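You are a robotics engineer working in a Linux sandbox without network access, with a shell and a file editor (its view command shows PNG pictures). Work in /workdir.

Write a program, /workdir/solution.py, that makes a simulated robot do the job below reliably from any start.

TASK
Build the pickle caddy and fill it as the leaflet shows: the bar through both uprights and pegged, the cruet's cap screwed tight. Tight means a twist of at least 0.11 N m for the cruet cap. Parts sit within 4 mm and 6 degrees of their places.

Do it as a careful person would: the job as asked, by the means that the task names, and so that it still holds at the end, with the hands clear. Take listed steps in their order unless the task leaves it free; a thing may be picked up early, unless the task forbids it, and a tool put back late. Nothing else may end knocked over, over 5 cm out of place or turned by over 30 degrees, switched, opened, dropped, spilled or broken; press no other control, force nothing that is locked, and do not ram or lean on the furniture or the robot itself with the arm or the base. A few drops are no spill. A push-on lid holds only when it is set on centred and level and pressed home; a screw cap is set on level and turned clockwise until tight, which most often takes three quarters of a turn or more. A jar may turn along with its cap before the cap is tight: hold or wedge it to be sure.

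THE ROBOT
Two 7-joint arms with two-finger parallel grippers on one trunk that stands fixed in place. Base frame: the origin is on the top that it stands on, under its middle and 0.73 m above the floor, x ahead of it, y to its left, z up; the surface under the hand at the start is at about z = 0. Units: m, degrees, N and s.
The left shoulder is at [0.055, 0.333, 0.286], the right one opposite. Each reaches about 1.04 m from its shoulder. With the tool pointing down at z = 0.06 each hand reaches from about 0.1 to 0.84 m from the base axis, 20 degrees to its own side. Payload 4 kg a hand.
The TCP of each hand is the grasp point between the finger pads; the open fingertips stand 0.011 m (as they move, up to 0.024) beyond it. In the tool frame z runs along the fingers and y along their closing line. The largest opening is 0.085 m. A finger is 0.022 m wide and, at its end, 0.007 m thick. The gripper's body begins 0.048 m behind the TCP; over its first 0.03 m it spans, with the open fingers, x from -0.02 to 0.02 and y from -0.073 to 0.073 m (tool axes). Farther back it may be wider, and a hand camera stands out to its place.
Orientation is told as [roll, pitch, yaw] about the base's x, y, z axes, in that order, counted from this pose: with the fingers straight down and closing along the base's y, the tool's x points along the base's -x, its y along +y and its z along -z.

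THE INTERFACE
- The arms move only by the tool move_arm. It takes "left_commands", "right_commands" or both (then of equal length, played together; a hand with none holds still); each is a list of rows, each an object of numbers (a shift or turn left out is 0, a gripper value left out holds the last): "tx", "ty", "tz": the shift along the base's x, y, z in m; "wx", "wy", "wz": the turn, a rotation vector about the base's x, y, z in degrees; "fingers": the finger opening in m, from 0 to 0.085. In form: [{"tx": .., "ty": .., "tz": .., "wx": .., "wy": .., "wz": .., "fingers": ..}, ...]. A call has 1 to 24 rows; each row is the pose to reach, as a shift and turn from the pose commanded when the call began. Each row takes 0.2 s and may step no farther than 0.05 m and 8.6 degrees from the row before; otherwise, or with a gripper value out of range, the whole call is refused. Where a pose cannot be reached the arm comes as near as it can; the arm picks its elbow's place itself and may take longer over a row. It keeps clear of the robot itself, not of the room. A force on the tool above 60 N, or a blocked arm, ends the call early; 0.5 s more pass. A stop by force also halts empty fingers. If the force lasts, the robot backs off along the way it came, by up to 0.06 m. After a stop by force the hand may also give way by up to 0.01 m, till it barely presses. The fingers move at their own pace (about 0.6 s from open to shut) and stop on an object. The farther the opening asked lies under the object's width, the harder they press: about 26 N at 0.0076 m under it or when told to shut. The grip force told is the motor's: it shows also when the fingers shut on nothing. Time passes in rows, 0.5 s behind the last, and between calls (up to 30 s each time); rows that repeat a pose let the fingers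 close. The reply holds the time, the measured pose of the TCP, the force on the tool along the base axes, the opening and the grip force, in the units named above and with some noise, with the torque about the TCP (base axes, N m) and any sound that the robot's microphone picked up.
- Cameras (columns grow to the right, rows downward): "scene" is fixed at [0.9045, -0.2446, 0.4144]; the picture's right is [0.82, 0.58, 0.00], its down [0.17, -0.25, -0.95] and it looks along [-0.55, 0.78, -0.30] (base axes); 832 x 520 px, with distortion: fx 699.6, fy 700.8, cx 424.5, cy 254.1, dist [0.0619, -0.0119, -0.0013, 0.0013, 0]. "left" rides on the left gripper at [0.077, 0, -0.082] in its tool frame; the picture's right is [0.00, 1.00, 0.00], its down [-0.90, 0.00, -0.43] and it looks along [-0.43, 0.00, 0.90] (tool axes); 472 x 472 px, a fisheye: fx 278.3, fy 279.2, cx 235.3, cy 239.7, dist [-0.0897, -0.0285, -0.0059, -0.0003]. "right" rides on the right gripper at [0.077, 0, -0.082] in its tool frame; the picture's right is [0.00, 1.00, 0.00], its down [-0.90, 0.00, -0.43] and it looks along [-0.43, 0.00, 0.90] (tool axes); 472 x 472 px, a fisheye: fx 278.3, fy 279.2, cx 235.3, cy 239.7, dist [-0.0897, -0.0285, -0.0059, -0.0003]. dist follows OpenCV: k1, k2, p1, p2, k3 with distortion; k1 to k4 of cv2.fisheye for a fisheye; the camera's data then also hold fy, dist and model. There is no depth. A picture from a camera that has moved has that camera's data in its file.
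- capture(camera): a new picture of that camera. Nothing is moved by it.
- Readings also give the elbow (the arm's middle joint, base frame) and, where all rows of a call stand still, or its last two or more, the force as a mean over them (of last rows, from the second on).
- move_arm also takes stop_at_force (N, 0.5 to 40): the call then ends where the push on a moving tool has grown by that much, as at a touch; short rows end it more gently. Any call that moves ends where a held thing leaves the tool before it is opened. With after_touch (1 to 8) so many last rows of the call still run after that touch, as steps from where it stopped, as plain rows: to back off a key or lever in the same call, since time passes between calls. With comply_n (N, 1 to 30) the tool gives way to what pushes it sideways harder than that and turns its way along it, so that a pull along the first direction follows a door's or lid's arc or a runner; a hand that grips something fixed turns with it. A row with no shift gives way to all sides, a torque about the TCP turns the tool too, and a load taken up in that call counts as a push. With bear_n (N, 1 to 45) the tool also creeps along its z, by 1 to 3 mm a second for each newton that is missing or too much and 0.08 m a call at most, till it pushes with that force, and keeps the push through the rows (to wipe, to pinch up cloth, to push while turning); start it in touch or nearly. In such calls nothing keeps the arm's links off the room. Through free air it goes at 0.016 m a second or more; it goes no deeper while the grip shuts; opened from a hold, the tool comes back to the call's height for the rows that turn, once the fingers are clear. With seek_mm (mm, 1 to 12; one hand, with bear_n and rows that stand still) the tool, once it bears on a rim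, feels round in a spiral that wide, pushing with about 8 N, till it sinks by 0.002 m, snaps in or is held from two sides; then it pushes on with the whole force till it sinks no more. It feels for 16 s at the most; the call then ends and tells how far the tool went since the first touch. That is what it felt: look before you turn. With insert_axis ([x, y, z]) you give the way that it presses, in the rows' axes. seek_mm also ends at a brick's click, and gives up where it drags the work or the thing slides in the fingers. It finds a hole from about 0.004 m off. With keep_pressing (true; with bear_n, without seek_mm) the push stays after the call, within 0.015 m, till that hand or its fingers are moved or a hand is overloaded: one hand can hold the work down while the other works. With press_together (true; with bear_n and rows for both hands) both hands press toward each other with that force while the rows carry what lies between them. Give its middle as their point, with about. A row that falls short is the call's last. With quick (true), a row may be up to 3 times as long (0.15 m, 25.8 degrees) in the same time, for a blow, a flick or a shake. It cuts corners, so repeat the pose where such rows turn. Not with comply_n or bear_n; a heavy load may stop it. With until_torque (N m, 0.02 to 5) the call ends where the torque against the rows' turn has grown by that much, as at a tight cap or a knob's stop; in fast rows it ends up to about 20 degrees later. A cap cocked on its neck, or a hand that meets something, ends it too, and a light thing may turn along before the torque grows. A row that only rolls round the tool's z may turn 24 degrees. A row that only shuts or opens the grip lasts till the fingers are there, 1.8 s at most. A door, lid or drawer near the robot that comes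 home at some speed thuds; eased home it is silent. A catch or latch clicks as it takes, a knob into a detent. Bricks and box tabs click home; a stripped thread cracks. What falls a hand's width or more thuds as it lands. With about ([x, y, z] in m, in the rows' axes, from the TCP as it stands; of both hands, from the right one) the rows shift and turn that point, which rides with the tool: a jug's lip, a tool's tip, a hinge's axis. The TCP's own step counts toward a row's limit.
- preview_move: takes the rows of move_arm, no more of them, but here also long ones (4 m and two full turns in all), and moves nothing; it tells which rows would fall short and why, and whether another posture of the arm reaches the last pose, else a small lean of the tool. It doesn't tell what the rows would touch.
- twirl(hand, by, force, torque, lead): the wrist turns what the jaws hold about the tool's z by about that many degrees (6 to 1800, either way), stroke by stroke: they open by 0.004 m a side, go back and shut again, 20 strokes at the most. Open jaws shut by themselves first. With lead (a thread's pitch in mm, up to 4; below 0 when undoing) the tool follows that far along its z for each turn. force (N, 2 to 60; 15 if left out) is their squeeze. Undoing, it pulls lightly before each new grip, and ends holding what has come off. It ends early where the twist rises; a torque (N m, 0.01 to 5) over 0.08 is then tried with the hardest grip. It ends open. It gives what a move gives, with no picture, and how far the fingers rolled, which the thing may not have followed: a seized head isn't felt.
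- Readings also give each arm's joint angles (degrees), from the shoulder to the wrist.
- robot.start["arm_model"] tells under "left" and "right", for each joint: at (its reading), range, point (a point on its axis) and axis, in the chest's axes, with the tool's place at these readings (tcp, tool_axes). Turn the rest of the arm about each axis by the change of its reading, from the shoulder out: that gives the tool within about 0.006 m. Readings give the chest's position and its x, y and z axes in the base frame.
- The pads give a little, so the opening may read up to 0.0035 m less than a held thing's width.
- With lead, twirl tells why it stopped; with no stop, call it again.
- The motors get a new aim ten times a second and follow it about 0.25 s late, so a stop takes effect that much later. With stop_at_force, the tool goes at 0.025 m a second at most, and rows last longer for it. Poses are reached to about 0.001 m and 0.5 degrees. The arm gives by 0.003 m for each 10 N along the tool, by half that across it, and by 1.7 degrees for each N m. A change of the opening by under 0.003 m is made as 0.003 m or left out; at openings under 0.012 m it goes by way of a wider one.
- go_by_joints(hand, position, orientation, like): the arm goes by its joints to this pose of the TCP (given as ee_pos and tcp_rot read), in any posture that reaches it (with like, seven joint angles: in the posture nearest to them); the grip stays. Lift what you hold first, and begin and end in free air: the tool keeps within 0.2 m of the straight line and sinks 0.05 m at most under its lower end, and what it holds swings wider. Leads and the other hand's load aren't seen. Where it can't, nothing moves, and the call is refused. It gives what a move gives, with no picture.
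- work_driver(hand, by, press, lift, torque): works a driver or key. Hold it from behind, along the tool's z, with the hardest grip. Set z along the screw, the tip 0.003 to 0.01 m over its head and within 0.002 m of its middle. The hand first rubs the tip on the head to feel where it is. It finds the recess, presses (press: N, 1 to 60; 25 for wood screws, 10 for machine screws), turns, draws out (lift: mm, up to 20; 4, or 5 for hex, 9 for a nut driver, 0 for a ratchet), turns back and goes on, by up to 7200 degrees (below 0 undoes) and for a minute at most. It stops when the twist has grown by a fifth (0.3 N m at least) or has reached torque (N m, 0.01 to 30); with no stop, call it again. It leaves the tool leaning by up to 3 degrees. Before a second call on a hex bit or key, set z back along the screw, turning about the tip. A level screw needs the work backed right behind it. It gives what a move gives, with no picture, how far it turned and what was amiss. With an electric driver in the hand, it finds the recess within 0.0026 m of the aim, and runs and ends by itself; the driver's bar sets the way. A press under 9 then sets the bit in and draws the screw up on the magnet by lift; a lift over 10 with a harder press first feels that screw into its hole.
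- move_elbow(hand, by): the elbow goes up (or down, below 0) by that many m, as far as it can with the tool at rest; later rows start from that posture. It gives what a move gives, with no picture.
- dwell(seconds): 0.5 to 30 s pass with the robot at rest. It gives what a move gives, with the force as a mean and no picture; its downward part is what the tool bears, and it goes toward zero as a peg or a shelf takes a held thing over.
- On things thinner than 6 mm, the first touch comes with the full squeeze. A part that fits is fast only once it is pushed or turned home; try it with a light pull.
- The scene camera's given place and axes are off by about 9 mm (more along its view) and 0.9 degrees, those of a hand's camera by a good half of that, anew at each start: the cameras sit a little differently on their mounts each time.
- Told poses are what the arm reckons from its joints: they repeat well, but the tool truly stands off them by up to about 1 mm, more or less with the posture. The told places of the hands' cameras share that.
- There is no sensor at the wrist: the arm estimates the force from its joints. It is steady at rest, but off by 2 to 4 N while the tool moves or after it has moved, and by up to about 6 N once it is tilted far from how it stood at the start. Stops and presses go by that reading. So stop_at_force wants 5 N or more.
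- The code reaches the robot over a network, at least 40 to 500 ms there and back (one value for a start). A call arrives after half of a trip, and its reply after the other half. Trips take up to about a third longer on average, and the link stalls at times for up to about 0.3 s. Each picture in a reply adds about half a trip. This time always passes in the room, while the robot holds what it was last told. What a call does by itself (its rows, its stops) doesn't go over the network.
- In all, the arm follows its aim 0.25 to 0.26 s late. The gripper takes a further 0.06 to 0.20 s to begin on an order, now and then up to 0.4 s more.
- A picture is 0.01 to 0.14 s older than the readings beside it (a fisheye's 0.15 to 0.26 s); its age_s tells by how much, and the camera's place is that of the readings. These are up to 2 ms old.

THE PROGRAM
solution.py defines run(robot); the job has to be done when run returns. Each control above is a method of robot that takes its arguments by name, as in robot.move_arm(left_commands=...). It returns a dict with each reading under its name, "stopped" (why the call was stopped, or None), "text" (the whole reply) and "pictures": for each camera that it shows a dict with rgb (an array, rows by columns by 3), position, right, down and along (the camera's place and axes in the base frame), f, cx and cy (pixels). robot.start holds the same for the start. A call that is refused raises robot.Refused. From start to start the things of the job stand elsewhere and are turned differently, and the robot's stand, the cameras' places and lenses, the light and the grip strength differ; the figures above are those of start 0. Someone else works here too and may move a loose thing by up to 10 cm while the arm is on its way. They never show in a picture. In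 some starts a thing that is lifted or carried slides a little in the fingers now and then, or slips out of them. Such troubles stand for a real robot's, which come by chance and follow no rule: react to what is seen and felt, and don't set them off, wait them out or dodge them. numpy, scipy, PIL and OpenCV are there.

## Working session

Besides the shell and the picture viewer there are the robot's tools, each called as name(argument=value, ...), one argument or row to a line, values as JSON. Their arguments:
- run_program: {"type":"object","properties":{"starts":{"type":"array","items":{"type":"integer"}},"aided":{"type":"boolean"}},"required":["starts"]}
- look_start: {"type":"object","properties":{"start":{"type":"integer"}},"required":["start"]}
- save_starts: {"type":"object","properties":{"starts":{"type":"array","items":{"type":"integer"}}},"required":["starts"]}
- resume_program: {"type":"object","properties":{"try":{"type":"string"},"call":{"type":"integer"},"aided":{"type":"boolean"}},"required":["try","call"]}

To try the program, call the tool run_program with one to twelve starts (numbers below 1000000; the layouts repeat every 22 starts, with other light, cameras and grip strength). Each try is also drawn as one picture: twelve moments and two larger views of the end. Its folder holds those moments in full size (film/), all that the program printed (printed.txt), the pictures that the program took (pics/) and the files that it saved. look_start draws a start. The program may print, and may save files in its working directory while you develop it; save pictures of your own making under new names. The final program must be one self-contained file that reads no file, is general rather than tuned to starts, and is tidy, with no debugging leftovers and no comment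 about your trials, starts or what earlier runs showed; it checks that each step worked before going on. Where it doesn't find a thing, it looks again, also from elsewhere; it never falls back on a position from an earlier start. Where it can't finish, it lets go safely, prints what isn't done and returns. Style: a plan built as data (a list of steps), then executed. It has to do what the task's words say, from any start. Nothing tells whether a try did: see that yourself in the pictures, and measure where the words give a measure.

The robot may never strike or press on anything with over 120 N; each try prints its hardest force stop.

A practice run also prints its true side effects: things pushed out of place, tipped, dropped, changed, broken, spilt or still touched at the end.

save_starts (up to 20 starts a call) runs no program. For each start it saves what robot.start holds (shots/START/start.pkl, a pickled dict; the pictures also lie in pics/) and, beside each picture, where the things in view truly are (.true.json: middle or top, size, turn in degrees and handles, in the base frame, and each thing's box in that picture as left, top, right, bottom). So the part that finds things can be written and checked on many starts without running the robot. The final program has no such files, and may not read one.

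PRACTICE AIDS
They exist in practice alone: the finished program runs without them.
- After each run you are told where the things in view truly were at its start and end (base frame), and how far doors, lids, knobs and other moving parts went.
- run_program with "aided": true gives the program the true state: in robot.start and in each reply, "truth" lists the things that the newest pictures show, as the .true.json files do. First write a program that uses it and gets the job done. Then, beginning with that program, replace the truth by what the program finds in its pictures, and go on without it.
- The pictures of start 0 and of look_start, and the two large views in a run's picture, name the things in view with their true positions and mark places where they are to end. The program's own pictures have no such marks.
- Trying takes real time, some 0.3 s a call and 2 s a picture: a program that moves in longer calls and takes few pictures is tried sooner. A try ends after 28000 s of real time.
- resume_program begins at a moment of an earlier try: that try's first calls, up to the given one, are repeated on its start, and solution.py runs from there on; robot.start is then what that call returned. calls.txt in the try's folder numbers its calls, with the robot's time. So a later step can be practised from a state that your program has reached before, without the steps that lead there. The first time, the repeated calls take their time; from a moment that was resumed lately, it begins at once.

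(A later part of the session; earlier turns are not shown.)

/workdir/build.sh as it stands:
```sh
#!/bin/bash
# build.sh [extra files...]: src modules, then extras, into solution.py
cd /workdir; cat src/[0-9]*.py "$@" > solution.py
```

```bash
cd /workdir && cat src/70_steps.py
```

```text
# ---------------------------------------------------------------- putting a part into its seat

HOVER = 8 * MM
NUDGES = np.array([(0, 0), (0, 0), (1.7, 0), (-1.7, 0), (0, 1.7), (0, -1.7), (3.4, 0), (-3.4, 0)]) * MM


@dataclass
class Step:
    """What is done with a part: its place (mm) on another part, how deep (mm) that lies, and the push home (N)."""
    action: callable
    part: str
    on: str
    place: tuple
    depth: float = 0.0
    push: float = 0.0

    def seat(self, worker):
        return worker.things[self.on].pose @ frame(np.multiply(self.place, MM))


def see_bar(worker, views):
    """Fits the bar, which lies loose in the windows; tells how well that went."""
    bar = worker.things["bar"]
    score = fit(bar, views, Belief(bar.pose, (3, 1, 0.01), (0.01, 0.01, 0.3), bar.pose[:3, :3]), worker.others(bar), (5, 3, 2, 2))
    worker.note_seat(bar)
    return score


def aim(worker, step):
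    """After a fresh look: the tool's pose that has the load in its seat."""
    view = worker.look_at_base()
    worker.see_load(view)
    if step.on == "bar":
        see_bar(worker, [view])
    return worker.tool_for(step.seat(worker))


def insert(worker, step):
    """Lowers the load into its seat; where it lands on the rim, it tries again a little to the side."""
    depth = step.depth * MM
    for ahead, aside in NUDGES:
        goal = aim(worker, step)
        if gap_between(worker.arm.pose, shifted(goal, (depth + HOVER) * Z))[0] > 6 * MM:
            worker.travel(shifted(goal, (depth + HOVER) * Z))
            goal = aim(worker, step)
        goal = shifted(goal, ahead * np.cross(Z, goal[:3, 1]) + aside * goal[:3, 1])
        worker.move(shifted(goal, (depth + 3 * MM) * Z))
        worker.move(shifted(goal, -2 * MM * Z), 2 * MM, stop_at_force=TOUCH)
        if depth / 2 < worker.arm.pose[2, 3] - goal[2, 3] < depth - 3 * MM:
            worker.move(shifted(goal, -2 * MM * Z), 2 * MM, stop_at_force=TOUCH)
        if worker.arm.pose[2, 3] - goal[2, 3] < depth / 2:
            return
        worker.move(shifted(goal, (depth + HOVER) * Z), 10 * MM)
    raise Trouble(f"the {step.part} did not go into its seat")


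def is_seated(worker, step, views):
    """Whether the views show the part in its seat."""
    thing = worker.things[step.part]
    thing.pose = aligned(thing, step.seat(worker))
    seen = thing.at(thing.pose)
    score = fit(seen, views, Belief(thing.pose, (0.5, 0.5, 0.5), (0.5, 0.5, 0.5)), worker.others(thing))
    return score >= 0.25 and norm(seen.centre - thing.centre) < 3 * MM and gap_between(seen.pose, thing.pose)[1] < 5 * DEG


def check_seat(worker, step):
    """Makes sure that the part is in its seat; in doubt it looks from other sides."""
    thing = worker.things[step.part]
    worker.seats.pop(step.part, None)
    if not (is_seated(worker, step, [worker.look_at_base()]) or is_seated(worker, step, worker.look_at(thing))):
        raise Trouble(f"the {thing.name} does not sit in its seat")
    worker.note_seat(thing)


def put_in(worker, step):
    worker.fetch(step.part, step.seat(worker), step.depth * MM + HOVER)
    insert(worker, step)
    worker.press(step.push, [worker.arm.pose] * 4)
    worker.ease_off()
    worker.let_go()
    check_seat(worker, step)


# ---------------------------------------------------------------- screwing the cap on

THREAD_LENGTH, THREAD_PITCH = 6.5 * MM, 3 * MM
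CAP_GRIP = Grip((0, 0, 9), 5, 32)
TIGHT = 0.125


def free_stroke(worker, cap_pose):
    """The tool's pose on the cap from which it can turn farthest clockwise, and how far."""
    others = [thing for thing in worker.things.values() if thing.name not in ("cap", "cruet")]
    step, tools = 5, [frame(cap_pose[:3, 3]) @ CAP_GRIP.tool(-spin, 0) for spin in range(0, 360, 5)]
    costs = np.array([strain(tool) if gaps(hand_points(tool, 42 * MM), others).min() > 3 * MM else np.inf for tool in tools])
    offers = [(np.roll(costs, -first)[:count + 1].max() - count / 2, first, count)
              for first in range(len(tools)) for count in range(6, 19)]
    cost, first, count = min(offers)
    if cost == np.inf:
        raise Trouble("there is no room to turn the cap")
    return tools[first], count * step * DEG


def turn_cap(worker, start, angle, push, wedge=0.0):
    """One stroke: takes the cap, bears on it and turns it clockwise; gives the twist that it bore at the end.

    Bearing down keeps the cruet from turning along, and leaning it by the wedge jams it in its well.
    """
    arm, cap = worker.arm, worker.things["cap"]

    def grasp():
        return frame(carry(cap.pose, CAP_GRIP.tool(0, 0)[:3, 3]), start[:3, :3])

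    worker.move(grasp(), 10 * MM)
    if not worker.see_base([worker.look()]):
        worker.find_base()
        worker.travel(backed(grasp(), 35 * MM))
    worker.move(grasp(), 10 * MM)
    worker.close_on(cap, CAP_GRIP)
    worker.note_seat(cap)
    foot = worker.things["cruet"].pose[:3, 3] + 9 * MM * Z
    worker.move(shifted(turned(arm.pose, turn(-wedge * worker.base.pose[:3, 0]), foot), -0.3 * MM * push * Z))
    worker.press(push, [arm.pose] * 2 + line(arm.pose, arm.pose @ frame(rotation=turn(angle * Z))))
    loaded = arm.torque[2]
    worker.ease_off()
    twist = loaded - arm.torque[2]
    worker.let_go(0)
    return twist


def screw_on(worker, step):
    """Sets the cap on, runs it down its thread, and tightens it till two strokes have met the full twist."""
    def note_cap(rise):
        worker.things[step.part].pose = shifted(step.seat(worker), max(rise, 0) * Z)
        worker.note_seat(worker.things[step.part])

    if step.part not in worker.seats:
        set_on = replace(step, place=np.add(step.place, THREAD_LENGTH / MM * Z))
        worker.fetch(step.part, set_on.seat(worker), step.depth * MM + HOVER)
        insert(worker, set_on)
        worker.press(TOUCH, [worker.arm.pose] * 3)
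        worker.ease_off()
        worker.let_go(35 * MM)
        note_cap(THREAD_LENGTH)
    rise, twists = worker.things[step.part].pose[2, 3] - step.seat(worker)[2, 3], []
    start, angle = free_stroke(worker, step.seat(worker))
    worker.travel(backed(start, 40 * MM), 42 * MM)
    while rise > 0.7 * MM:
        turn_cap(worker, start, angle, 9)
        rise -= THREAD_PITCH * angle / (2 * np.pi)
        note_cap(rise)
    while len(twists) < 12 and sum(twist >= TIGHT for twist in twists) < 2:
        twists.append(turn_cap(worker, start, min(angle, 45 * DEG), step.push, min(3 + len(twists), 6) * DEG))
        note_cap(0)
    worker.move(backed(worker.arm.pose, APPROACH), 15 * MM)
    check_seat(worker, step)
    if max(twists) < TIGHT:
        print("not done: the cap is screwed down, but was not felt to be tight")


# ---------------------------------------------------------------- threading the bar

BAR_END, OUTER_FACE, INNER_FACE = 125 * MM, 93 * MM, 83 * MM
BALANCED = BAR_END - SLOT_X * MM
BAR_GRIP = Grip((24, 0, 0), 5, 16, (180,))
HALF_TURN = frame(rotation=turn(np.pi * Z))
WINDOW_NUDGES = np.array([(0, 0), (0, 1.5), (0, -1.5), (1.5, 0), (-1.5, 0), (0, 3), (0, -3), (1.5, 1.5), (-1.5, -1.5),
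                          (-1.5, 1.5), (1.5, -1.5), (0, 4.5), (0, -4.5)]) * MM


def window_line(worker, direction):
    """The pose midway between the two windows whose x runs through them, about in that direction."""
    middle = worker.base.pose @ frame((6 + WINDOW_Z) * MM * Z)
    return middle if middle[:3, 0] @ direction > 0 else middle @ HALF_TURN


def bar_with_tip_at(worker, direction, tip):
    return window_line(worker, direction) @ frame((tip - BAR_END) * X)


def tip_place(worker, direction):
    """How far along the line of the windows the bar's leading end is."""
    return local(window_line(worker, direction), worker.things["bar"].centre)[0] + BAR_END


def enter_window(worker, direction, face):
    """Pushes the bar's tip into the window in that face; where it butts, it tries again a little off."""
    for aside, up in WINDOW_NUDGES:
        view = worker.look()
        worker.see_base([view])
        worker.see_load(view)
        pivot = window_line(worker, direction) @ frame((face - 2 * SLOT_X * MM) * X)
        nudge = swing(pivot[:3, 0], pivot[:3, :3] @ (2 * SLOT_X * MM, aside, up))
        before, near, within = (worker.tool_for(turned(bar_with_tip_at(worker, direction, face + depth * MM), nudge, pivot[:3, 3]))
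                                for depth in (-6, -3, 11))
        worker.move(before, 10 * MM)
        worker.move(near)
        worker.move(within, 2 * MM, stop_at_force=6)
        worker.see_base([worker.look()])
        if tip_place(worker, direction) > face + 6 * MM:
            worker.note_seat(worker.load)
            return True
        worker.move(shifted(worker.arm.pose, -8 * MM * pivot[:3, 0]), 4 * MM)
    return False


def slide_bar(worker, direction, tip):
    """Slides the bar along the windows till its tip is there."""
    for _ in range(3):
        goal = worker.tool_for(bar_with_tip_at(worker, direction, tip))
        worker.move(goal, 5 * MM, stop_at_force=9)
        worker.see_base([worker.look()])
        if abs(tip_place(worker, direction) - tip) < 1.2 * MM:
            return


def rest_bar(worker):
    """Leaves the bar lying on the sills."""
    bar = worker.load
    worker.move(shifted(worker.arm.pose, -MM * Z))
    worker.note_seat(bar)
    worker.let_go()


def ways_to_thread(worker, pose):
    """The ways to bring the bar from that pose to a window: the hold, the bar's pose for it and the direction."""
    bar, ways = worker.things["bar"], []
    others = worker.others(bar)
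    for lying, direction in itertools.product((pose, pose @ HALF_TURN), np.outer((1, -1), worker.base.pose[:3, 0])):
        entry = bar_with_tip_at(worker, direction, -OUTER_FACE - 8 * MM)
        room = gaps(carry(entry @ frame(-10 * MM * X), BAR.skin), others).min()
        hold = room > 8 * MM and find_hold(bar.at(lying), entry, others, [BAR_GRIP], SLANTS[:7], worker.failed_takes)
        if hold and strain(shifted(hold.leave, 135 * MM * direction)) < np.inf:
            ways.append((hold, lying, direction))
    return sorted(ways, key=lambda way: way[0].cost)


def start_bar(worker):
    """Takes the bar from the table and pushes it through the first window till it balances there."""
    for _ in range(3):
        views, bar = worker.inspect("bar"), worker.things["bar"]
        ways = ways_to_thread(worker, bar.pose)
        if ways:
            break
        worker.set_right(bar, views, lambda pose: ways_to_thread(worker, pose))
    else:
        raise Trouble("there is no way to bring the bar to a window")
    hold, bar.pose, direction = ways[0]
    worker.pick_up(bar, hold, views)
    worker.travel(hold.leave)
    worker.look_at_base()
    worker.travel(worker.tool_for(bar_with_tip_at(worker, direction, -OUTER_FACE - 8 * MM)))
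    if not enter_window(worker, direction, -OUTER_FACE):
        raise Trouble("the bar does not go into the first window")
    slide_bar(worker, direction, BALANCED)
    rest_bar(worker)


def find_resting_bar(worker):
    """Fits the bar where it was left in the windows, level or tipped either way; gives the views."""
    bar = worker.things["bar"]
    views = worker.look_at(bar)
    worker.see_base(views)
    trials = [bar.at(turned(bar.pose, turn(pitch * DEG * bar.pose[:3, 1]), bar.centre)) for pitch in (0, -5, 5, -11, 11)]
    scores = [fit(trial, views, Belief(trial.pose, (3, 1, 1), (0.01, 3, 3), trial.pose[:3, :3]), worker.others(bar))
              for trial in trials]
    if max(scores) < SEEN:
        del worker.seats["bar"]
        raise Trouble("the bar is no longer in the window")
    bar.pose = trials[np.argmax(scores)].pose
    worker.note_seat(bar)
    return views


def centre_bar(worker, views):
    """Takes the bar between the uprights and slides it on through the second window to the middle."""
    bar = worker.things["bar"]
    direction = worker.base.centre - bar.centre
    direction, goal = window_line(worker, direction)[:3, 0], aligned(bar, window_line(worker, direction))
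    along = local(bar.pose, (bar.centre + goal[:3, 3]) / 2)[0] / MM
    grips = [Grip((along, 0, 0), 5, 16, (0,)), Grip((-along, 0, 0), 5, 16, (180,))]
    hold = find_hold(bar, goal, worker.others(bar), grips, SLANTS[:5], worker.failed_takes)
    if not hold:
        raise Trouble("the bar cannot be reached between the uprights")
    worker.take(bar, hold, views)
    worker.note_seat(bar)
    through = tip_place(worker, direction) > OUTER_FACE
    if not through:
        worker.move(worker.tool_for(bar_with_tip_at(worker, direction, tip_place(worker, direction))), 3 * MM)
        slide_bar(worker, direction, INNER_FACE - 8 * MM)
        through = enter_window(worker, direction, INNER_FACE)
    slide_bar(worker, direction, BAR_END if through else BALANCED)
    rest_bar(worker)


def thread_bar(worker, step):
    if step.part not in worker.seats:
        start_bar(worker)
    for _ in range(4):
        views = find_resting_bar(worker)
        if norm(worker.things[step.part].centre - step.seat(worker)[:3, 3]) < 2 * MM:
            return
        centre_bar(worker, views)
    raise Trouble("the bar does not come to the middle")


# ---------------------------------------------------------------- the job, in the leaflet's order

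PLAN = [
    Step(put_in, "upright 1", "base", (-SLOT_X, 0, 6), depth=18, push=14),
    Step(put_in, "upright 2", "base", (SLOT_X, 0, 6), depth=18, push=14),
    Step(put_in, "white crock", "base", (*WELLS["white crock"][:2], 6), depth=18, push=10),
    Step(put_in, "blue crock", "base", (*WELLS["blue crock"][:2], 6), depth=18, push=10),
    Step(put_in, "white lid", "white crock", (0, 0, 46), depth=6, push=30),
    Step(put_in, "blue lid", "blue crock", (0, 0, 46), depth=6, push=30),
    Step(put_in, "cruet", "base", (*WELLS["cruet"][:2], 6), depth=18, push=10),
    Step(screw_on, "cap", "cruet", (0, 0, 62), depth=5.5, push=15),
    Step(put_in, "shaker", "base", (*WELLS["shaker"][:2], 6), depth=18, push=10),
    Step(thread_bar, "bar", "base", (0, 0, 131)),
    Step(put_in, "peg 1", "bar", (-PEG_X, 0, -14), depth=22, push=10),
    Step(put_in, "peg 2", "bar", (PEG_X, 0, -14), depth=22, push=10),
]


def carry_out(worker, step, tries=5):
    """Does one step, starting it afresh after a trouble; tells whether it is done."""
    worker.failed_takes.clear()
    for attempt in range(tries):
        try:
            if attempt:
                worker.recover()
            worker.find_strays()
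            step.action(worker, step)
            return True
        except (Trouble, worker.robot.Refused) as trouble:
            print(f"{step.part}: {trouble}")
    return False


def review(worker):
    """Looks the caddy over; gives the steps whose parts are no longer in their seats."""
    views, undone = worker.find_base(), []
    for step in PLAN:
        if not (is_seated(worker, step, views) or is_seated(worker, step, worker.look_at(worker.things[step.part]))):
            del worker.seats[step.part]
            undone.append(step)
    return undone


def run(robot):
    worker, to_do = Worker(robot), list(PLAN)
    try:
        worker.survey()
        for _ in range(2):
            while to_do and carry_out(worker, to_do[0]):
                to_do.pop(0)
            if to_do:
                break
            to_do = review(worker)
            if not to_do:
                break
    except (Trouble, robot.Refused) as trouble:
        print(trouble)
    worker.withdraw()
    print("not done: " + ", ".join(step.part for step in to_do) if to_do else "the caddy is built and filled")
```

```bash
cd /workdir && cat src/30_views.py src/35_fit.py
```

```text
# ---------------------------------------------------------------- pictures

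def ramp(value, zero, one):
    return np.clip((value - zero) / (one - zero), 0, 1)


def band(value, a, b, c, d):
    return ramp(value, a, b) * ramp(value, d, c)


PAINTS = {
    "red": lambda hue, sat, light: band(hue, -22, -12, 9, 14) * ramp(sat, 0.35, 0.55) * ramp(light, 0.12, 0.25),
    "brown": lambda hue, sat, light: band(hue, 2, 9, 28, 36) * ramp(sat, 0.2, 0.36) * band(light, 0.04, 0.1, 0.75, 0.95),
    "teak": lambda hue, sat, light: band(hue, 8, 14, 30, 35) * ramp(sat, 0.28, 0.42) * ramp(light, 0.15, 0.3),
    "wood": lambda hue, sat, light: band(hue, 24, 31, 62, 72) * band(sat, 0.1, 0.2, 0.74, 0.86) * ramp(light, 0.2, 0.35),
    "yellow": lambda hue, sat, light: band(hue, 28, 36, 60, 70) * ramp(sat, 0.58, 0.72) * ramp(light, 0.15, 0.3),
    "blue": lambda hue, sat, light: band(hue, -165, -152, -122, -108) * ramp(sat, 0.25, 0.42) * ramp(light, 0.05, 0.12),
    "cream": lambda hue, sat, light: band(hue, 10, 28, 65, 90) * band(sat, 0.03, 0.07, 0.26, 0.34) * ramp(light, 0.3, 0.5),
    "white": lambda hue, sat, light: ramp(sat, 0.18, 0.11) * ramp(light, 0.85, 1.2),
    "grey": lambda hue, sat, light: ramp(sat, 0.4, 0.25),
    "black": lambda hue, sat, light: ramp(sat, 0.45, 0.3) * ramp(light, 0.75, 0.55),
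}


class Mount:
    """How the hand camera truly sits, against where it is told to sit."""

    def __init__(self):
        self.offset = np.eye(4)


class View:
    """One picture of the hand camera."""

    def __init__(self, picture, tool, opening, mount):
        axes = Rotation.from_matrix(np.array([picture["right"], picture["down"], picture["along"]]).T)
        self.told, self.mount, self.tool = frame(picture["position"], axes.as_matrix()), mount, tool
        self.focal = np.array([picture["f"], picture["fy"]])
        self.middle = np.array([picture["cx"], picture["cy"]])
        self.lens = np.r_[1, picture["dist"]]
        boxes = hand_boxes(opening)
        self.hand = [Thing("hand", Blocks(part, outlined=False), pose=tool)
                     for part in (boxes[0:4:2], boxes[1:4:2], boxes[4:14:2], boxes[5:14:2], boxes[14:15])]
        self.rgb = np.asarray(picture["rgb"], np.uint8)
        smooth = cv2.GaussianBlur(self.rgb.astype(np.float32), (0, 0), 0.7)
        smooth = smooth / self._table_colour(smooth)
        hue, sat, light = cv2.split(cv2.cvtColor(smooth, cv2.COLOR_RGB2HSV))
        self.tones = (hue + 180) % 360 - 180, sat, light
        red, green, blue = cv2.split(smooth)
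        self.shades = cv2.merge([(red + green + blue) / 3, 0.8 * (red - green), 0.6 * (green - blue)])
        self._paints = {}
        self.past_hand = np.ones(self.rgb.shape[:2], np.float32)
        for box in boxes[:15]:
            corners = np.array(list(itertools.product(*np.reshape(box, (3, 2))))) * MM
            cv2.fillConvexPoly(self.past_hand, self.hull(carry(tool, corners)), 0)
        self.past_hand = cv2.erode(self.past_hand, np.ones((15, 15)))

    @staticmethod
    def _table_colour(image):
        pixels = image[:image.shape[0] * 2 // 3:3, ::3].reshape(-1, 3)
        top = pixels.max(axis=1)
        grey = pixels[(top - pixels.min(axis=1) < 0.2 * top) & (top > 110) & (top < 250)]
        if len(grey) < 100:
            return np.full(3, 200, np.float32)
        cast = np.median(grey / grey.mean(axis=1, keepdims=True), axis=0)
        return (cast * max(160, np.percentile(grey.mean(axis=1), 65))).astype(np.float32)

    @property
    def pose(self):
        return self.told @ self.mount.offset

    @property
    def eye(self):
        return self.pose[:3, 3]

    def paint(self, names):
        """For each pixel, how well its colour suits one of those paints."""
        if names not in self._paints:
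            suits = np.max([PAINTS[name](*self.tones) for name in names.split()], axis=0)
            self._paints[names] = suits.astype(np.float32)
        return self._paints[names]

    def _bend(self, angle):
        return angle * np.polynomial.polynomial.polyval(angle * angle, self.lens)

    def lens_pixels(self, seen):
        off_axis = np.maximum(np.hypot(seen[..., 0], seen[..., 1]), 1e-9)
        angle = np.arctan2(off_axis, seen[..., 2])
        bent = self._bend(np.minimum(angle, 1.15)) + np.maximum(angle - 1.15, 0)
        return seen[..., :2] * (bent / off_axis)[..., None] * self.focal + self.middle

    def pixels(self, points):
        return self.lens_pixels(local(self.pose, points))

    def hull(self, points):
        return cv2.convexHull(np.rint(self.pixels(points)).astype(np.int32))

    def rays(self, pixels):
        flat = (np.asarray(pixels, float) - self.middle) / self.focal
        angles = np.linspace(0, 1.15, 200)
        angle = np.interp(norm(flat), self._bend(angles), angles)[..., None]
        return np.concatenate([unit(flat) * np.sin(angle), np.cos(angle)], axis=-1) @ self.pose[:3, :3].T

    def table_x(self):
        """For each pixel, the x at which its ray meets the table's level."""
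        rays = self.rays(np.indices(self.rgb.shape[1::-1]).T)
        return self.eye[0] - rays[..., 0] * self.eye[2] / np.minimum(rays[..., 2], -0.05)

    def shows(self, pixels):
        size = np.array(self.rgb.shape[1::-1])
        return np.all((pixels > 4) & (pixels < size - 5), axis=-1) & (norm((pixels - self.middle) / self.focal) < 0.88)

    def hidden(self, points, things, margin=0.0):
        """Which points lie behind one of the things, or within the margin of doing so."""
        result = np.zeros(len(points), bool)
        for thing in things:
            starts, eye = local(thing.pose, points), local(thing.pose, self.eye)
            result |= thing.solid.cuts(starts, unit(eye - starts), MM + 2 * margin, norm(eye - starts), 0.15 * MM - margin)
        return result


def sample(image, pixels):
    """The image's values at an array of pixel positions."""
    flat = np.asarray(pixels, np.float32).reshape(-1, pixels.shape[-2], 2)
    values = cv2.remap(image, flat, None, cv2.INTER_LINEAR, borderMode=cv2.BORDER_REPLICATE)
    return values.reshape(pixels.shape[:-1] + image.shape[2:])


# ---------------------------------------------------------------- fitting shapes to pictures

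MOST_SWELL = 0.8


class Outline:
    """The edges of a thing that one view should show."""

    def __init__(self, view, thing, others=()):
        self.view, self.thing = view, thing
        eye = local(thing.pose, view.eye)
        pixel = norm(eye - thing.solid.middle) / view.focal[0]
        points, tangents = thing.solid.edges(eye, max(MM, 2 * pixel, thing.solid.radius / 70))
        for things, margin in (([], 0), ([thing], 0), (view.hand, 1.2 * MM), (others, 0.5 * MM + pixel)):
            placed = carry(thing.pose, points)
            keep = ~view.hidden(placed, things, margin) if things else view.shows(view.pixels(placed))
            points, tangents = points[keep], tangents[keep]
        sight = unit(points - eye)
        across = np.cross(tangents, sight)
        keep = norm(across) > 0.25
        self.points, sight, across = points[keep], sight[keep], unit(across[keep])
        ahead, behind = (thing.solid.cuts(self.points + side * 1.5 * pixel * across, sight, -1, 1) for side in (1, -1))
        self.rim = ahead != behind
        self.outward = np.where((ahead & ~behind)[:, None], -across, across)
        self.swell = 0.0

    def __len__(self):
        return len(self.points)

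    def search(self, reach):
        """Looks for each point's edge within so many pixels; keeps its place and how clear it is."""
        view, pose = self.view, self.thing.pose
        pixels = view.pixels(carry(pose, self.points))
        self.normals = unit(view.pixels(carry(pose, self.points + MM * self.outward)) - pixels)
        pixels = pixels + self.swell * self.rim[:, None] * self.normals
        steps = np.arange(-reach - 3, reach + 3.1, 0.5)
        lines = pixels[:, None] + steps[:, None] * self.normals[:, None]
        beside = self.normals[:, None, ::-1] * (0.8, -0.8)
        shades = (sample(view.shades, lines + beside) + sample(view.shades, lines - beside)) / 2
        slope = norm(shades[:, 2:] - shades[:, :-2])
        strength = slope[:, 5:-5]
        peaks = (strength >= slope[:, 4:-6]) & (strength > slope[:, 6:-4])
        paint = sample(view.paint(self.thing.paint), lines)
        within, beyond = (paint[:, :-12] + paint[:, 2:-10]) / 2, (paint[:, 12:] + paint[:, 10:-2]) / 2
        suits = np.where(self.rim[:, None], within * (1 - 0.55 * beyond), 0.7 * np.maximum(within, beyond))
        clear = peaks * strength ** 2 / (strength ** 2 + 0.025 ** 2) * (0.2 + 0.8 * suits)
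        favour = (0.6 + 0.4 * strength / (strength + 0.1)) * np.exp(-0.7 * (steps[6:-6] / reach) ** 2)
        rows, best = np.arange(len(self)), np.argmax(clear * favour, axis=1)
        a, b, c = (slope[rows, best + 5 + k] for k in (-1, 0, 1))
        self.offsets = steps[best + 6] + 0.25 * np.clip((c - a) / np.maximum(2 * b - a - c, 1e-9), -2, 2)
        self.found = pixels + self.offsets[:, None] * self.normals
        self.clear = clear[rows, best]

    def equations(self, spread_px):
        """Weighted misses, and how they change with the thing's pose, its rim's swell and the camera's mount."""
        view, camera = self.view, self.view.pose
        placed = carry(self.thing.pose, self.points)
        seen = local(camera, placed)
        pixels = view.lens_pixels(seen)
        slopes = np.stack([np.sum((view.lens_pixels(seen + 1e-5 * axis) - pixels) * self.normals, axis=1) / 1e-5
                           for axis in (X, Y, Z)], axis=1)
        misses = np.sum((self.found - pixels) * self.normals, axis=1) - self.swell * self.rim
        weights = np.sqrt(self.clear / (1 + (misses / spread_px) ** 2) ** 2)
        outer = slopes @ camera[:3, :3].T
        changes = np.c_[outer, np.cross(placed - self.thing.centre, outer), self.rim, -slopes, -np.cross(seen, slopes)]
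        return weights * misses, weights[:, None] * changes


@dataclass
class Belief:
    """How far a thing may lie from a pose: shifts in mm and turns in degrees along the axes."""
    pose: np.ndarray
    shifts: tuple = (20, 20, 20)
    turns: tuple = (30, 30, 30)
    axes: np.ndarray = field(default_factory=lambda: np.eye(3))

    def equations(self, thing):
        gaps = np.r_[carry(self.pose, thing.solid.middle) - thing.centre,
                     turn_vector(self.pose[:3, :3] @ thing.pose[:3, :3].T)]
        rows = np.kron(np.eye(2), self.axes.T) / np.r_[np.multiply(self.shifts, MM), np.multiply(self.turns, DEG)][:, None]
        return rows @ gaps, rows


def fit(thing, views, belief=None, others=(), reaches=(6, 4, 2.5, 2), mount=None):
    """Moves the thing (and the mount, if given) till its edges lie on those in the views.

    Glare makes a bright thing look a little larger than it is, so its rim may swell or shrink.
    """
    belief, swell = belief or Belief(thing.pose), 0.0
    for number, reach in enumerate(reaches):
        if number == 0 or reaches[number - 1] > 2.6:
            outlines = [o for o in (Outline(view, thing, others) for view in views) if len(o) > 3]
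        for outline in outlines:
            outline.swell = swell
            outline.search(reach)
        for _ in range(2):
            gaps, rows = belief.equations(thing)
            equations = [(gaps, np.c_[rows, np.zeros((6, 7))]), ([-swell * reach], reach * np.eye(13)[6:7])]
            equations += [outline.equations(0.45 * reach) for outline in outlines]
            if mount is not None:
                leeway = np.repeat([5 * MM, DEG], 3)
                equations.append((-np.r_[mount.offset[:3, 3], turn_vector(mount.offset[:3, :3])] / leeway,
                                  np.eye(13)[7:] / leeway[:, None]))
            misses, changes = (np.concatenate(part) for part in zip(*equations))
            step = np.linalg.lstsq(changes[:, :7 if mount is None else 13], misses, rcond=None)[0]
            thing.pose = shifted(turned(thing.pose, turn(step[3:6]), thing.centre), step[:3])
            swell = float(np.clip(swell + step[6], -MOST_SWELL, MOST_SWELL))
            for outline in outlines:
                outline.swell = swell
            if mount is not None:
                mount.offset = mount.offset @ frame(step[7:10], turn(step[10:]))
    return agreement(outlines)


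def agreement(outlines):
    """The share of the outlines' points that lie on a fitting edge; inner edges count less."""
    met, total = 0.0, 8.0
    for outline in outlines:
        outline.search(2)
        weights = np.where(outline.rim, 1.0, 0.35)
        met += np.sum(weights * np.minimum(outline.clear / 0.55, 1) * np.exp(-(outline.offsets / 1.1) ** 2))
        total += weights.sum()
    return met / total
```

```bash
cd /workdir && cat src/40_find.py dev/trace.py dev/mkres.py
```

```text
# ---------------------------------------------------------------- finding things

MAP_CELL = 3 * MM


def ground(points, others):
    """The height of what lies under the points: the table, the board or the base."""
    height = np.zeros(points.shape[:-1])
    for slab in (other for other in others if other.solid in (BOARD, BASE)):
        over = np.all(np.abs(local(slab.pose, points)[..., :2]) < slab.solid.high[:2], axis=-1)
        height[over] = np.maximum(height[over], slab.pose[2, 3] + slab.solid.high[2])
    return height


def settled(solid, rotations, spot, others):
    """For each rotation, the pose in which the solid touches the ground with its middle over the spot."""
    middle = solid.skin.mean(axis=0)
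    points = np.einsum("kij,nj->kni", rotations, solid.skin - middle) + (spot[0], spot[1], 0)
    heights = (ground(points, others) - points[..., 2]).max(axis=1)
    return [frame((spot[0], spot[1], z) - rotation @ middle, rotation) for z, rotation in zip(heights, rotations)]


def plain_rests(solid):
    """The poses in which a solid stands or lies on the board."""
    if solid in (BOARD, LEAFLET):
        return [frame(rotation=turn((solid is LEAFLET) * LEAFLET_SLOPE * Y))]
    rotations = [np.eye(3)]
    if solid in (CRUET, SHAKER, UPRIGHT, PEG, BAR):
        rotations.append(turn(90 * DEG * (X if solid is BAR else Y)))
    return [shifted(pose, BOARD_TOP * Z) for pose in settled(solid, np.array(rotations), (0, 0), [])]


def round_rests(solid, spot, others):
    """The poses in which a round solid over that spot tips no further."""
    poses = []
    for yaw in spread(0, np.pi, 18 * DEG):
        rotations = Rotation.from_rotvec(np.radians(np.arange(0, 360, 6))[:, None] * level(yaw)).as_matrix()
        ring = settled(solid, rotations, spot, others)
        heights = np.array([carry(pose, solid.skin.mean(axis=0))[2] for pose in ring])
        lowest = np.min([np.roll(heights, k) for k in (-2, -1, 1, 2)], axis=0)
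        poses += [pose for pose, stays in zip(ring, heights < lowest + 0.3 * MM) if stays]
    return poses


def telling_pixels(view, others):
    """The pixels that show neither the hand, nor a known part, nor the floor beyond the table."""
    mask = view.past_hand.copy()
    for other in others:
        if other.solid is TABLE:
            mask *= 1 - view.paint("brown red") * (view.table_x > other.pose[0, 3] - 2 * MM)
        elif other.name in PARTS and other.solid is not BASE and (other.centre - view.eye) @ view.pose[:3, 2] > 50 * MM:
            cv2.fillConvexPoly(mask, view.hull(carry(other.pose, other.solid.skin)), 0)
    return mask


def paint_map(views, masks, paint, points):
    """How well each point suits the paint, as a mean over the views."""
    total, weight = 0.0, 2.0
    for view, mask in zip(views, masks):
        pixels = view.pixels(points)
        seen = view.shows(pixels) * sample(mask, pixels) / np.maximum(norm(points - view.eye), 0.3) ** 2
        total, weight = total + seen * sample(view.paint(paint), pixels), weight + seen
    return (total / weight).astype(np.float32)


def map_cells(area):
    xs, ys = np.meshgrid(*(np.arange(low, high, MAP_CELL) for low, high in area.T), indexing="ij")
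    return np.stack([xs, ys, 0 * xs], axis=-1)


def table_edge(views, board):
    """The x at which the grey of the table ends in front of the board."""
    cells = map_cells(board.centre[:2] + np.array([[0.16, -0.36], [0.4, 0.36]]))
    grey = np.median(paint_map(views, [view.past_hand for view in views], "grey", cells), axis=1)
    return cells[np.argmax(np.cumsum(grey - 0.5)), 0, 0]


def footprint_kernel(points):
    """Weights that reward paint just within the points' hull and punish it just outside."""
    half = int(norm(points).max() / MAP_CELL) + 7
    inside = np.zeros((2 * half + 1, 2 * half + 1), np.uint8)
    hull = cv2.convexHull(np.rint(16 * (points[:, ::-1] / MAP_CELL + half)).astype(np.int32))
    cv2.fillConvexPoly(inside, hull, 1, shift=4)
    brush = cv2.getStructuringElement(cv2.MORPH_ELLIPSE, (11, 11))
    outer, inner = cv2.dilate(inside, brush) - inside, inside - cv2.erode(inside, brush)
    return (inner / inner.sum() - 0.85 * outer / outer.sum()).astype(np.float32)


def guesses(thing, views, area, others, count):
    """Rough poses at which the paint seen from above suits the thing's footprint, best first."""
    cells, masks = map_cells(area), [telling_pixels(view, others) for view in views]
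    solid, found = thing.solid, []
    for rest in plain_rests(solid):
        skin = carry(rest, solid.skin)
        low, high = (0, 12 * MM) if solid is LEAFLET else np.percentile(skin[:, 2], (50, 85))
        image = np.minimum(*(paint_map(views, masks, thing.paint, cells + height * Z) for height in (low, high)))
        outline = skin[(skin[:, 2] > low - 15 * MM) & (skin[:, 2] < high + 15 * MM)]
        step = min(30 * DEG, 8 * MM / norm(outline[:, :2]).max())
        yaws = np.arange(-np.pi / 2, np.pi / 2, step)
        if solid.round and tilt_of(rest) < DEG:
            yaws = yaws[:1]
        elif solid is LEAFLET:
            yaws = yaws[np.abs(yaws) < 15 * DEG]
        scores = np.array([cv2.filter2D(image, -1, footprint_kernel((outline @ turn(yaw * Z).T)[:, :2]),
                                        borderType=cv2.BORDER_REPLICATE) for yaw in yaws])
        best = scores.max(axis=0)
        for other in (other for other in others if other.solid not in (TABLE, BOARD)):
            near = norm((cells - other.centre)[..., :2]) < other.solid.radius + 30 * MM
            best[near] *= other.distance(cells[near] + low * Z) > 0.7 * solid.high[:2].min()
        for _ in range(count):
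            cell = np.unravel_index(best.argmax(), best.shape)
            found.append((best[cell], frame(cells[cell], turn(yaws[scores[:, cell[0], cell[1]].argmax()] * Z)) @ rest))
            best[norm(cells - cells[cell]) < min(solid.radius * 1.3, 60 * MM)] = 0
    found.sort(key=lambda guess: -guess[0])
    return [pose for score, pose in found[:count] if score > max(0.06, 0.4 * found[0][0])]


def best_views(views, point, count=4):
    """The nearest views that show the point."""
    def shows(view):
        pixel = view.pixels(point[None])
        return view.shows(pixel)[0] and sample(view.past_hand, pixel)[0] > 0.5

    return sorted(filter(shows, views), key=lambda view: norm(view.eye - point))[:count]


def cover(thing, views):
    """How well the thing's silhouettes cover its paint and nothing else."""
    total, points = 0.0, carry(thing.pose, thing.solid.skin[::3])
    for view in views:
        hull = view.hull(points)
        left, top = np.maximum(hull.min(axis=0)[0], 0)
        right, bottom = hull.max(axis=0)[0] + 1
        paint = view.paint(thing.paint)[top:max(bottom, top), left:max(right, left)]
        if paint.size:
            mask = cv2.fillConvexPoly(np.zeros_like(paint), hull - (left, top), 1)
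            total += np.sum(mask * (paint - 0.45)) * norm(thing.centre - view.eye) ** 2
    return total


def best_cover(thing, views):
    """The thing's pose, shifted over the ground to where it covers its paint best."""
    pose = thing.pose
    for step in np.array([8, 6, 4, 2.5, 1.5]) * MM:
        nearby = [pose] + [shifted(pose, step * level(angle)) for angle in spread(0, 2 * np.pi, 61 * DEG)]
        pose = max(nearby, key=lambda pose: cover(thing.at(pose), views))
    return pose


def ways_to_lie(thing, views, others):
    """The poses near the thing's rough one that are worth a close fit."""
    solid, middle = thing.solid, thing.solid.skin.mean(axis=0)
    spot = carry(thing.pose, middle)
    if solid in (BOARD, LEAFLET):
        return [thing.pose]
    if not solid.round:
        yaws = (0, 180) if solid is BASE or tilt_of(thing.pose) > DEG else (0, 60, 120) if solid is PEG else (0,)
        rotations = np.array([turn(yaw * DEG * Z) @ thing.pose[:3, :3] for yaw in yaws])
        return settled(solid, rotations, spot, [other for other in others if other.solid is BOARD])
    spot = carry(best_cover(thing.at(frame((spot[0], spot[1], ground(spot[None], others)[0]))), views), middle)
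    chosen = [frame((spot[0], spot[1], ground(spot[None], others)[0]))]
    rests = sorted(round_rests(solid, spot, others), key=lambda pose: -cover(thing.at(pose), views))
    for low, high, apart in ((5, 45, 12), (45, 110, 50), (110, 181, 40))[:3 if solid in (LID, CAP) else 2]:
        kind = [pose for pose in rests if low < tilt_of(pose) / DEG < high]
        chosen += kind[:1] + [pose for pose in kind if angle_between(pose[:3, 2], kind[0][:3, 2]) > apart * DEG][:1]
    return chosen[:1] + [best_cover(thing.at(pose), views) for pose in chosen[1:]]


def at_rest(thing):
    """How far a thing that rests in about this pose may differ from it."""
    if thing.solid in (BASE, BOARD, LEAFLET, BAR):
        return Belief(thing.pose, (20, 20, 0.01), (0.01, 0.01, 10))
    if not thing.solid.round:
        return Belief(thing.pose, (8, 8, 0.2), (0.4, 0.4, 15))
    if tilt_of(thing.pose) < DEG or (abs(tilt_of(thing.pose) - 90 * DEG) < DEG and thing.solid in (CRUET, SHAKER)):
        return Belief(thing.pose, (8, 8, 0.05), (0.02, 0.02, 15))
    return Belief(thing.pose, (8, 8, 1.5), (5, 5, 15))


def match(thing, views, others):
    """Fits the thing from a rough pose, whichever way it lies; tells how well that went, and the pose."""
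    reaches = (9, 6, 4, 2.5, 2)
    if thing.solid not in (BASE, BOARD, LEAFLET):
        views, reaches = best_views(views, thing.centre), (6, 4, 2.5, 2)
    trials = [thing.at(pose) for pose in ways_to_lie(thing, views, others)]
    results = [(fit(trial, views, at_rest(trial), others, reaches), trial.pose) for trial in trials]
    return max(results, key=lambda result: result[0] - 0.04 * (tilt_of(result[1]) > DEG) - 0.03 * tilt_of(result[1]))


def search(thing, views, others, area, count=3):
    """Fits of the thing in the area, as pairs of how well it fits and its pose, best first."""
    results = [match(thing.at(pose), views, others) for pose in guesses(thing, views, area, others, count)]
    return sorted(results, key=lambda result: -result[0])


def missing(thing, view, others):
    """Whether the view shows none of the thing's paint where the thing should be in plain sight."""
    points = carry(thing.pose, thing.solid.skin[::max(1, len(thing.solid.skin) // 60)])
    points = points[view.shows(view.pixels(points)) & (norm(points - view.eye) < 0.45)]
    pixels = view.pixels(points[~view.hidden(points, view.hand + others, 3 * MM)])
    return len(pixels) > 35 and sample(view.paint(thing.paint), pixels).mean() < 0.1




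# ---- dev only: tracing
import pickle as _pk, time as _tm, traceback as _tb, os as _os
_TN={'caddy base':'base','white pickle crock':'white crock','blue pickle crock':'blue crock','soy cruet':'cruet','chilli shaker':'shaker','caddy upright':'upright','locking peg':'peg','carrying bar':'bar','white crock lid':'white lid','blue crock lid':'blue lid','cruet cap':'cap'}
def _r(v,k=1000,n=1): return '('+' '.join('%.*f'%(n,x*k) for x in v)+')'
class Rec:
    def __init__(s,robot):
        s.r=robot; s.start=robot.start; s.Refused=robot.Refused; s.f=open('log.txt','a'); s.p=open('calls.pkl','ab'); s.n=0; s.truth=[]; s.t=robot.start['t']; s.w=None; s.o=open('states.pkl','ab')
        _pk.dump(('start',{},robot.start),s.p)
    def say(s,*a): print(*a,file=s.f,flush=True)
    def __getattr__(s,name):
        def call(**kw):
            s.n+=1
            try: r=getattr(s.r,name)(**kw)
            except s.Refused as e:
                s.say('#%d'%s.n,name,'REFUSED',e); _pk.dump((name,kw,str(e)),s.p); raise
            _pk.dump((name,kw,r),s.p); s.p.flush()
            if name=='capture':
                s.truth=r.get('truth') or []
                _pk.dump((s.n,_state(s.w)),s.o); s.o.flush()
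            opt=' '.join('%s=%s'%(k[:6],np.round(v,3).tolist()) for k,v in kw.items() if not k.endswith('commands') and not isinstance(v,str) and k!='insert_axis')
            rows=kw.get('left_commands') or kw.get('right_commands') or []
            extra=[l for l in r['text'].split('\n') if l.strip() and not l.startswith(('left_','right_','t:','chest','left joints','right joints'))]
            if 'left_ee_pos' in r:
                s.t=r['t']
                s.say('  #%d'%s.n,name[:4],len(rows),opt,'t%.0f'%r['t'],_r(r['left_ee_pos']),_r(r['left_tcp_rot'],1),'F'+_r(r['left_wrist_force'],1),'T'+_r(r['left_torque'],1,2),'op%.1f'%(r['left_opening']*1000),_r(r['left_joint angles'],1,0),extra or '')
            else: s.say('  #%d'%s.n,name[:4])
            return r
        return call
    def vs(s,t):
        if t.pose is None: return t.name+' none'
        out='%s %s T%.1f'%(t.name,_r(t.centre),tilt_of(t.pose)/DEG)
        c=[x for x in s.truth if _TN.get(x['name'])==t.name.rstrip(' 12')]
        if c:
            x=min(c,key=lambda x:norm(t.centre-x['centre']))
            out+=' err%s trueT%d'%(_r(t.centre-x['centre']),x['tilt'])
            if not t.solid.round: out+=' yawerr%.1f'%(wrap(2*(heading(t.pose[:3,0])-x['yaw']*DEG))/2/DEG)
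        return out
def _state(w):
    return dict(things={k:(t.name,t.pose) for k,t in w.things.items()},seats=w.seats,mount=w.mount.offset,taken_from=w.taken_from,load=w.load and w.load.name,grip=w.grip and tuple(w.grip.__dict__.values()),in_hand=w.in_hand)
def _restore(w,st):
    for k,(n,p) in st['things'].items():
        so,pa=PARTS[n] if n in PARTS else ({'table':TABLE,'column':COLUMN,'board':BOARD,'leaflet':LEAFLET_STAND}.get(n) or RACKS[PARTS[k[8:]][0]],'black')
        w.things[k]=Thing(n,so,pa,np.array(p))
    w.seats={k:np.array(v) for k,v in st['seats'].items()}; w.mount.offset=np.array(st['mount'])
    w.taken_from=st.get('taken_from')
    w.load=st['load'] and w.things[st['load']]; w.grip=st['grip'] and Grip(*st['grip']); w.in_hand=None if st['in_hand'] is None else np.array(st['in_hand'])
_SC=[]
_fit=fit
def fit(*a,**k):
    r=_fit(*a,**k); _SC.append(r); return r
def _wrap(name,after=None,before=None):
    meth=hasattr(Worker,name); f=getattr(Worker,name) if meth else globals()[name]
    def g(w,*a,**k):
        R=w.robot; t0=_tm.process_time(); n0=len(_SC)
        if before: R.say(name.upper(),before(w,R,*a))
        r=f(w,*a,**k)
        if after: R.say(name.upper(),after(w,R,r,*a),'sc'+_r(_SC[n0:][-6:],100,0),'cpu%.0f'%(_tm.process_time()-t0))
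        return r
    if meth: setattr(Worker,name,g)
    else: globals()[name]=g
_wrap('survey',lambda w,R,r:'\n    '.join(R.vs(t) for t in w.things.values() if t.name in PARTS or t.name in('table','leaflet','board')))
_wrap('locate',lambda w,R,r,t,v:'%.2f '%r+R.vs(t))
_wrap('take',lambda w,R,r,t,h,v:R.vs(t),lambda w,R,t,h,v:'%s cost%.1f grip%s tilt%.0f roll%.0f>%.0f'%(t.name,h.cost,np.round(h.grip.point).tolist(),180-tilt_of(h.take)/DEG,polar(h.take)[3]/DEG,polar(h.leave)[3]/DEG))
_wrap('see_base',lambda w,R,r,v:R.vs(w.base))
_wrap('see_load',lambda w,R,r,v:R.vs(w.load)+' inhand'+_r(w.in_hand[:3,3])+_r(w.in_hand[:3,2],57.3))
_wrap('see_bar',lambda w,R,r,v:R.vs(w.things['bar'])+' seat'+_r(w.seats['bar'][:3,3]))
_wrap('find_resting_bar',lambda w,R,r:R.vs(w.things['bar'])+' seat'+_r(w.seats['bar'][:3,3]))
_wrap('insert',lambda w,R,r,s:'height %.1f'%((w.load.pose[2,3]-s.seat(w)[2,3])*1000))
_wrap('is_seated',lambda w,R,r,s,v:str(r)+' '+R.vs(w.things[s.part]))
_wrap('find_base',None,lambda w,R:'')
_wrap('turn_cap',lambda w,R,r,s,a,*b:'twist %.3f angle %.0f '%(r,a/DEG)+str([(x['yaw'],x['centre'][2],x['tilt']) for x in R.truth if x['name'] in('cruet cap','soy cruet')]))
_wrap('enter_window',lambda w,R,r,d,f:'%s tip %.1f'%(r,tip_place(w,d)*1000))
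_wrap('slide_bar',lambda w,R,r,d,f:'tip %.1f '%(tip_place(w,d)*1000)+R.vs(w.load))
_wrap('set_right',None,lambda w,R,t,v,*a:t.name)
_wrap('recover',None,lambda w,R:'')
_wrap('find_strays',None,lambda w,R:str(w.strays))
_carry_out=carry_out
def carry_out(w,step,*a):
    R=w.robot; R.say('==== STEP',step.part,'call',R.n,'t%.0f'%R.t); _pk.dump((('step',step.part,R.n),_state(w)),R.o); R.o.flush()
    ok=_carry_out(w,step,*a); R.say('==== DONE' if ok else '==== FAILED',step.part,'t%.0f'%R.t); return ok
_init=Worker.__init__
def _init2(w,robot): _init(w,robot); robot.w=w
Worker.__init__=_init2
_Tinit=Trouble.__init__
_ROBOT=[]
def _Tinit2(e,m): _Tinit(e,m); _ROBOT and _ROBOT[0].say('!!!! TROUBLE',m)
Trouble.__init__=_Tinit2
_run=run
def _main(robot): _run(robot)
def run(robot):
    robot=Rec(robot); _ROBOT.append(robot)
    try: _main(robot)
    except Exception: robot.say(_tb.format_exc()); print(_tb.format_exc()[-600:])
    if robot.w: _pk.dump((('step','end',robot.n),_state(robot.w)),robot.o); robot.o.flush()
"""mkres.py RUN STEPNAME [laststep] [extra.py]: builds solution.py that goes on from that step of that run; prints the call number"""
import sys,pickle,glob,subprocess,numpy as np
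def states(run):
    f=open(glob.glob(f'/workdir/runs/{run}*/states.pkl')[0],'rb'); out={}
    while True:
        try: k,v=pickle.load(f); out[k]=v
        except EOFError: return out
def plain(x):
    if isinstance(x,np.ndarray): return np.round(x,7).tolist()
    if isinstance(x,dict): return {k:plain(v) for k,v in x.items()}
    if isinstance(x,(tuple,list)): return tuple(plain(v) for v in x)
    if isinstance(x,np.generic): return x.item()
    return x
run,name=sys.argv[1:3]; last=sys.argv[3] if len(sys.argv)>3 else 'peg 2'
S=states(run); k=[k for k in S if isinstance(k,tuple) and k[1]==name][0]
open('/workdir/dev/_res.py','w').write(f'''
_ST={plain(S[k])!r}
def _main(robot):
    if robot.start['t']<1: return _run(robot)
    w=Worker(robot); _restore(w,_ST)
    if '_exp' in globals(): return _exp(w,robot)
    for step in PLAN:
        if step.part not in w.seats or step.part=={name!r}:
            if not carry_out(w,step): break
        if step.part=={last!r}: break
    if 'peg 2' in w.seats: print('review',[s.part for s in review(w)])
    w.withdraw()
''')
subprocess.run(['/workdir/build.sh','dev/trace.py','dev/_res.py']+sys.argv[4:]); print('call',k[2])
```

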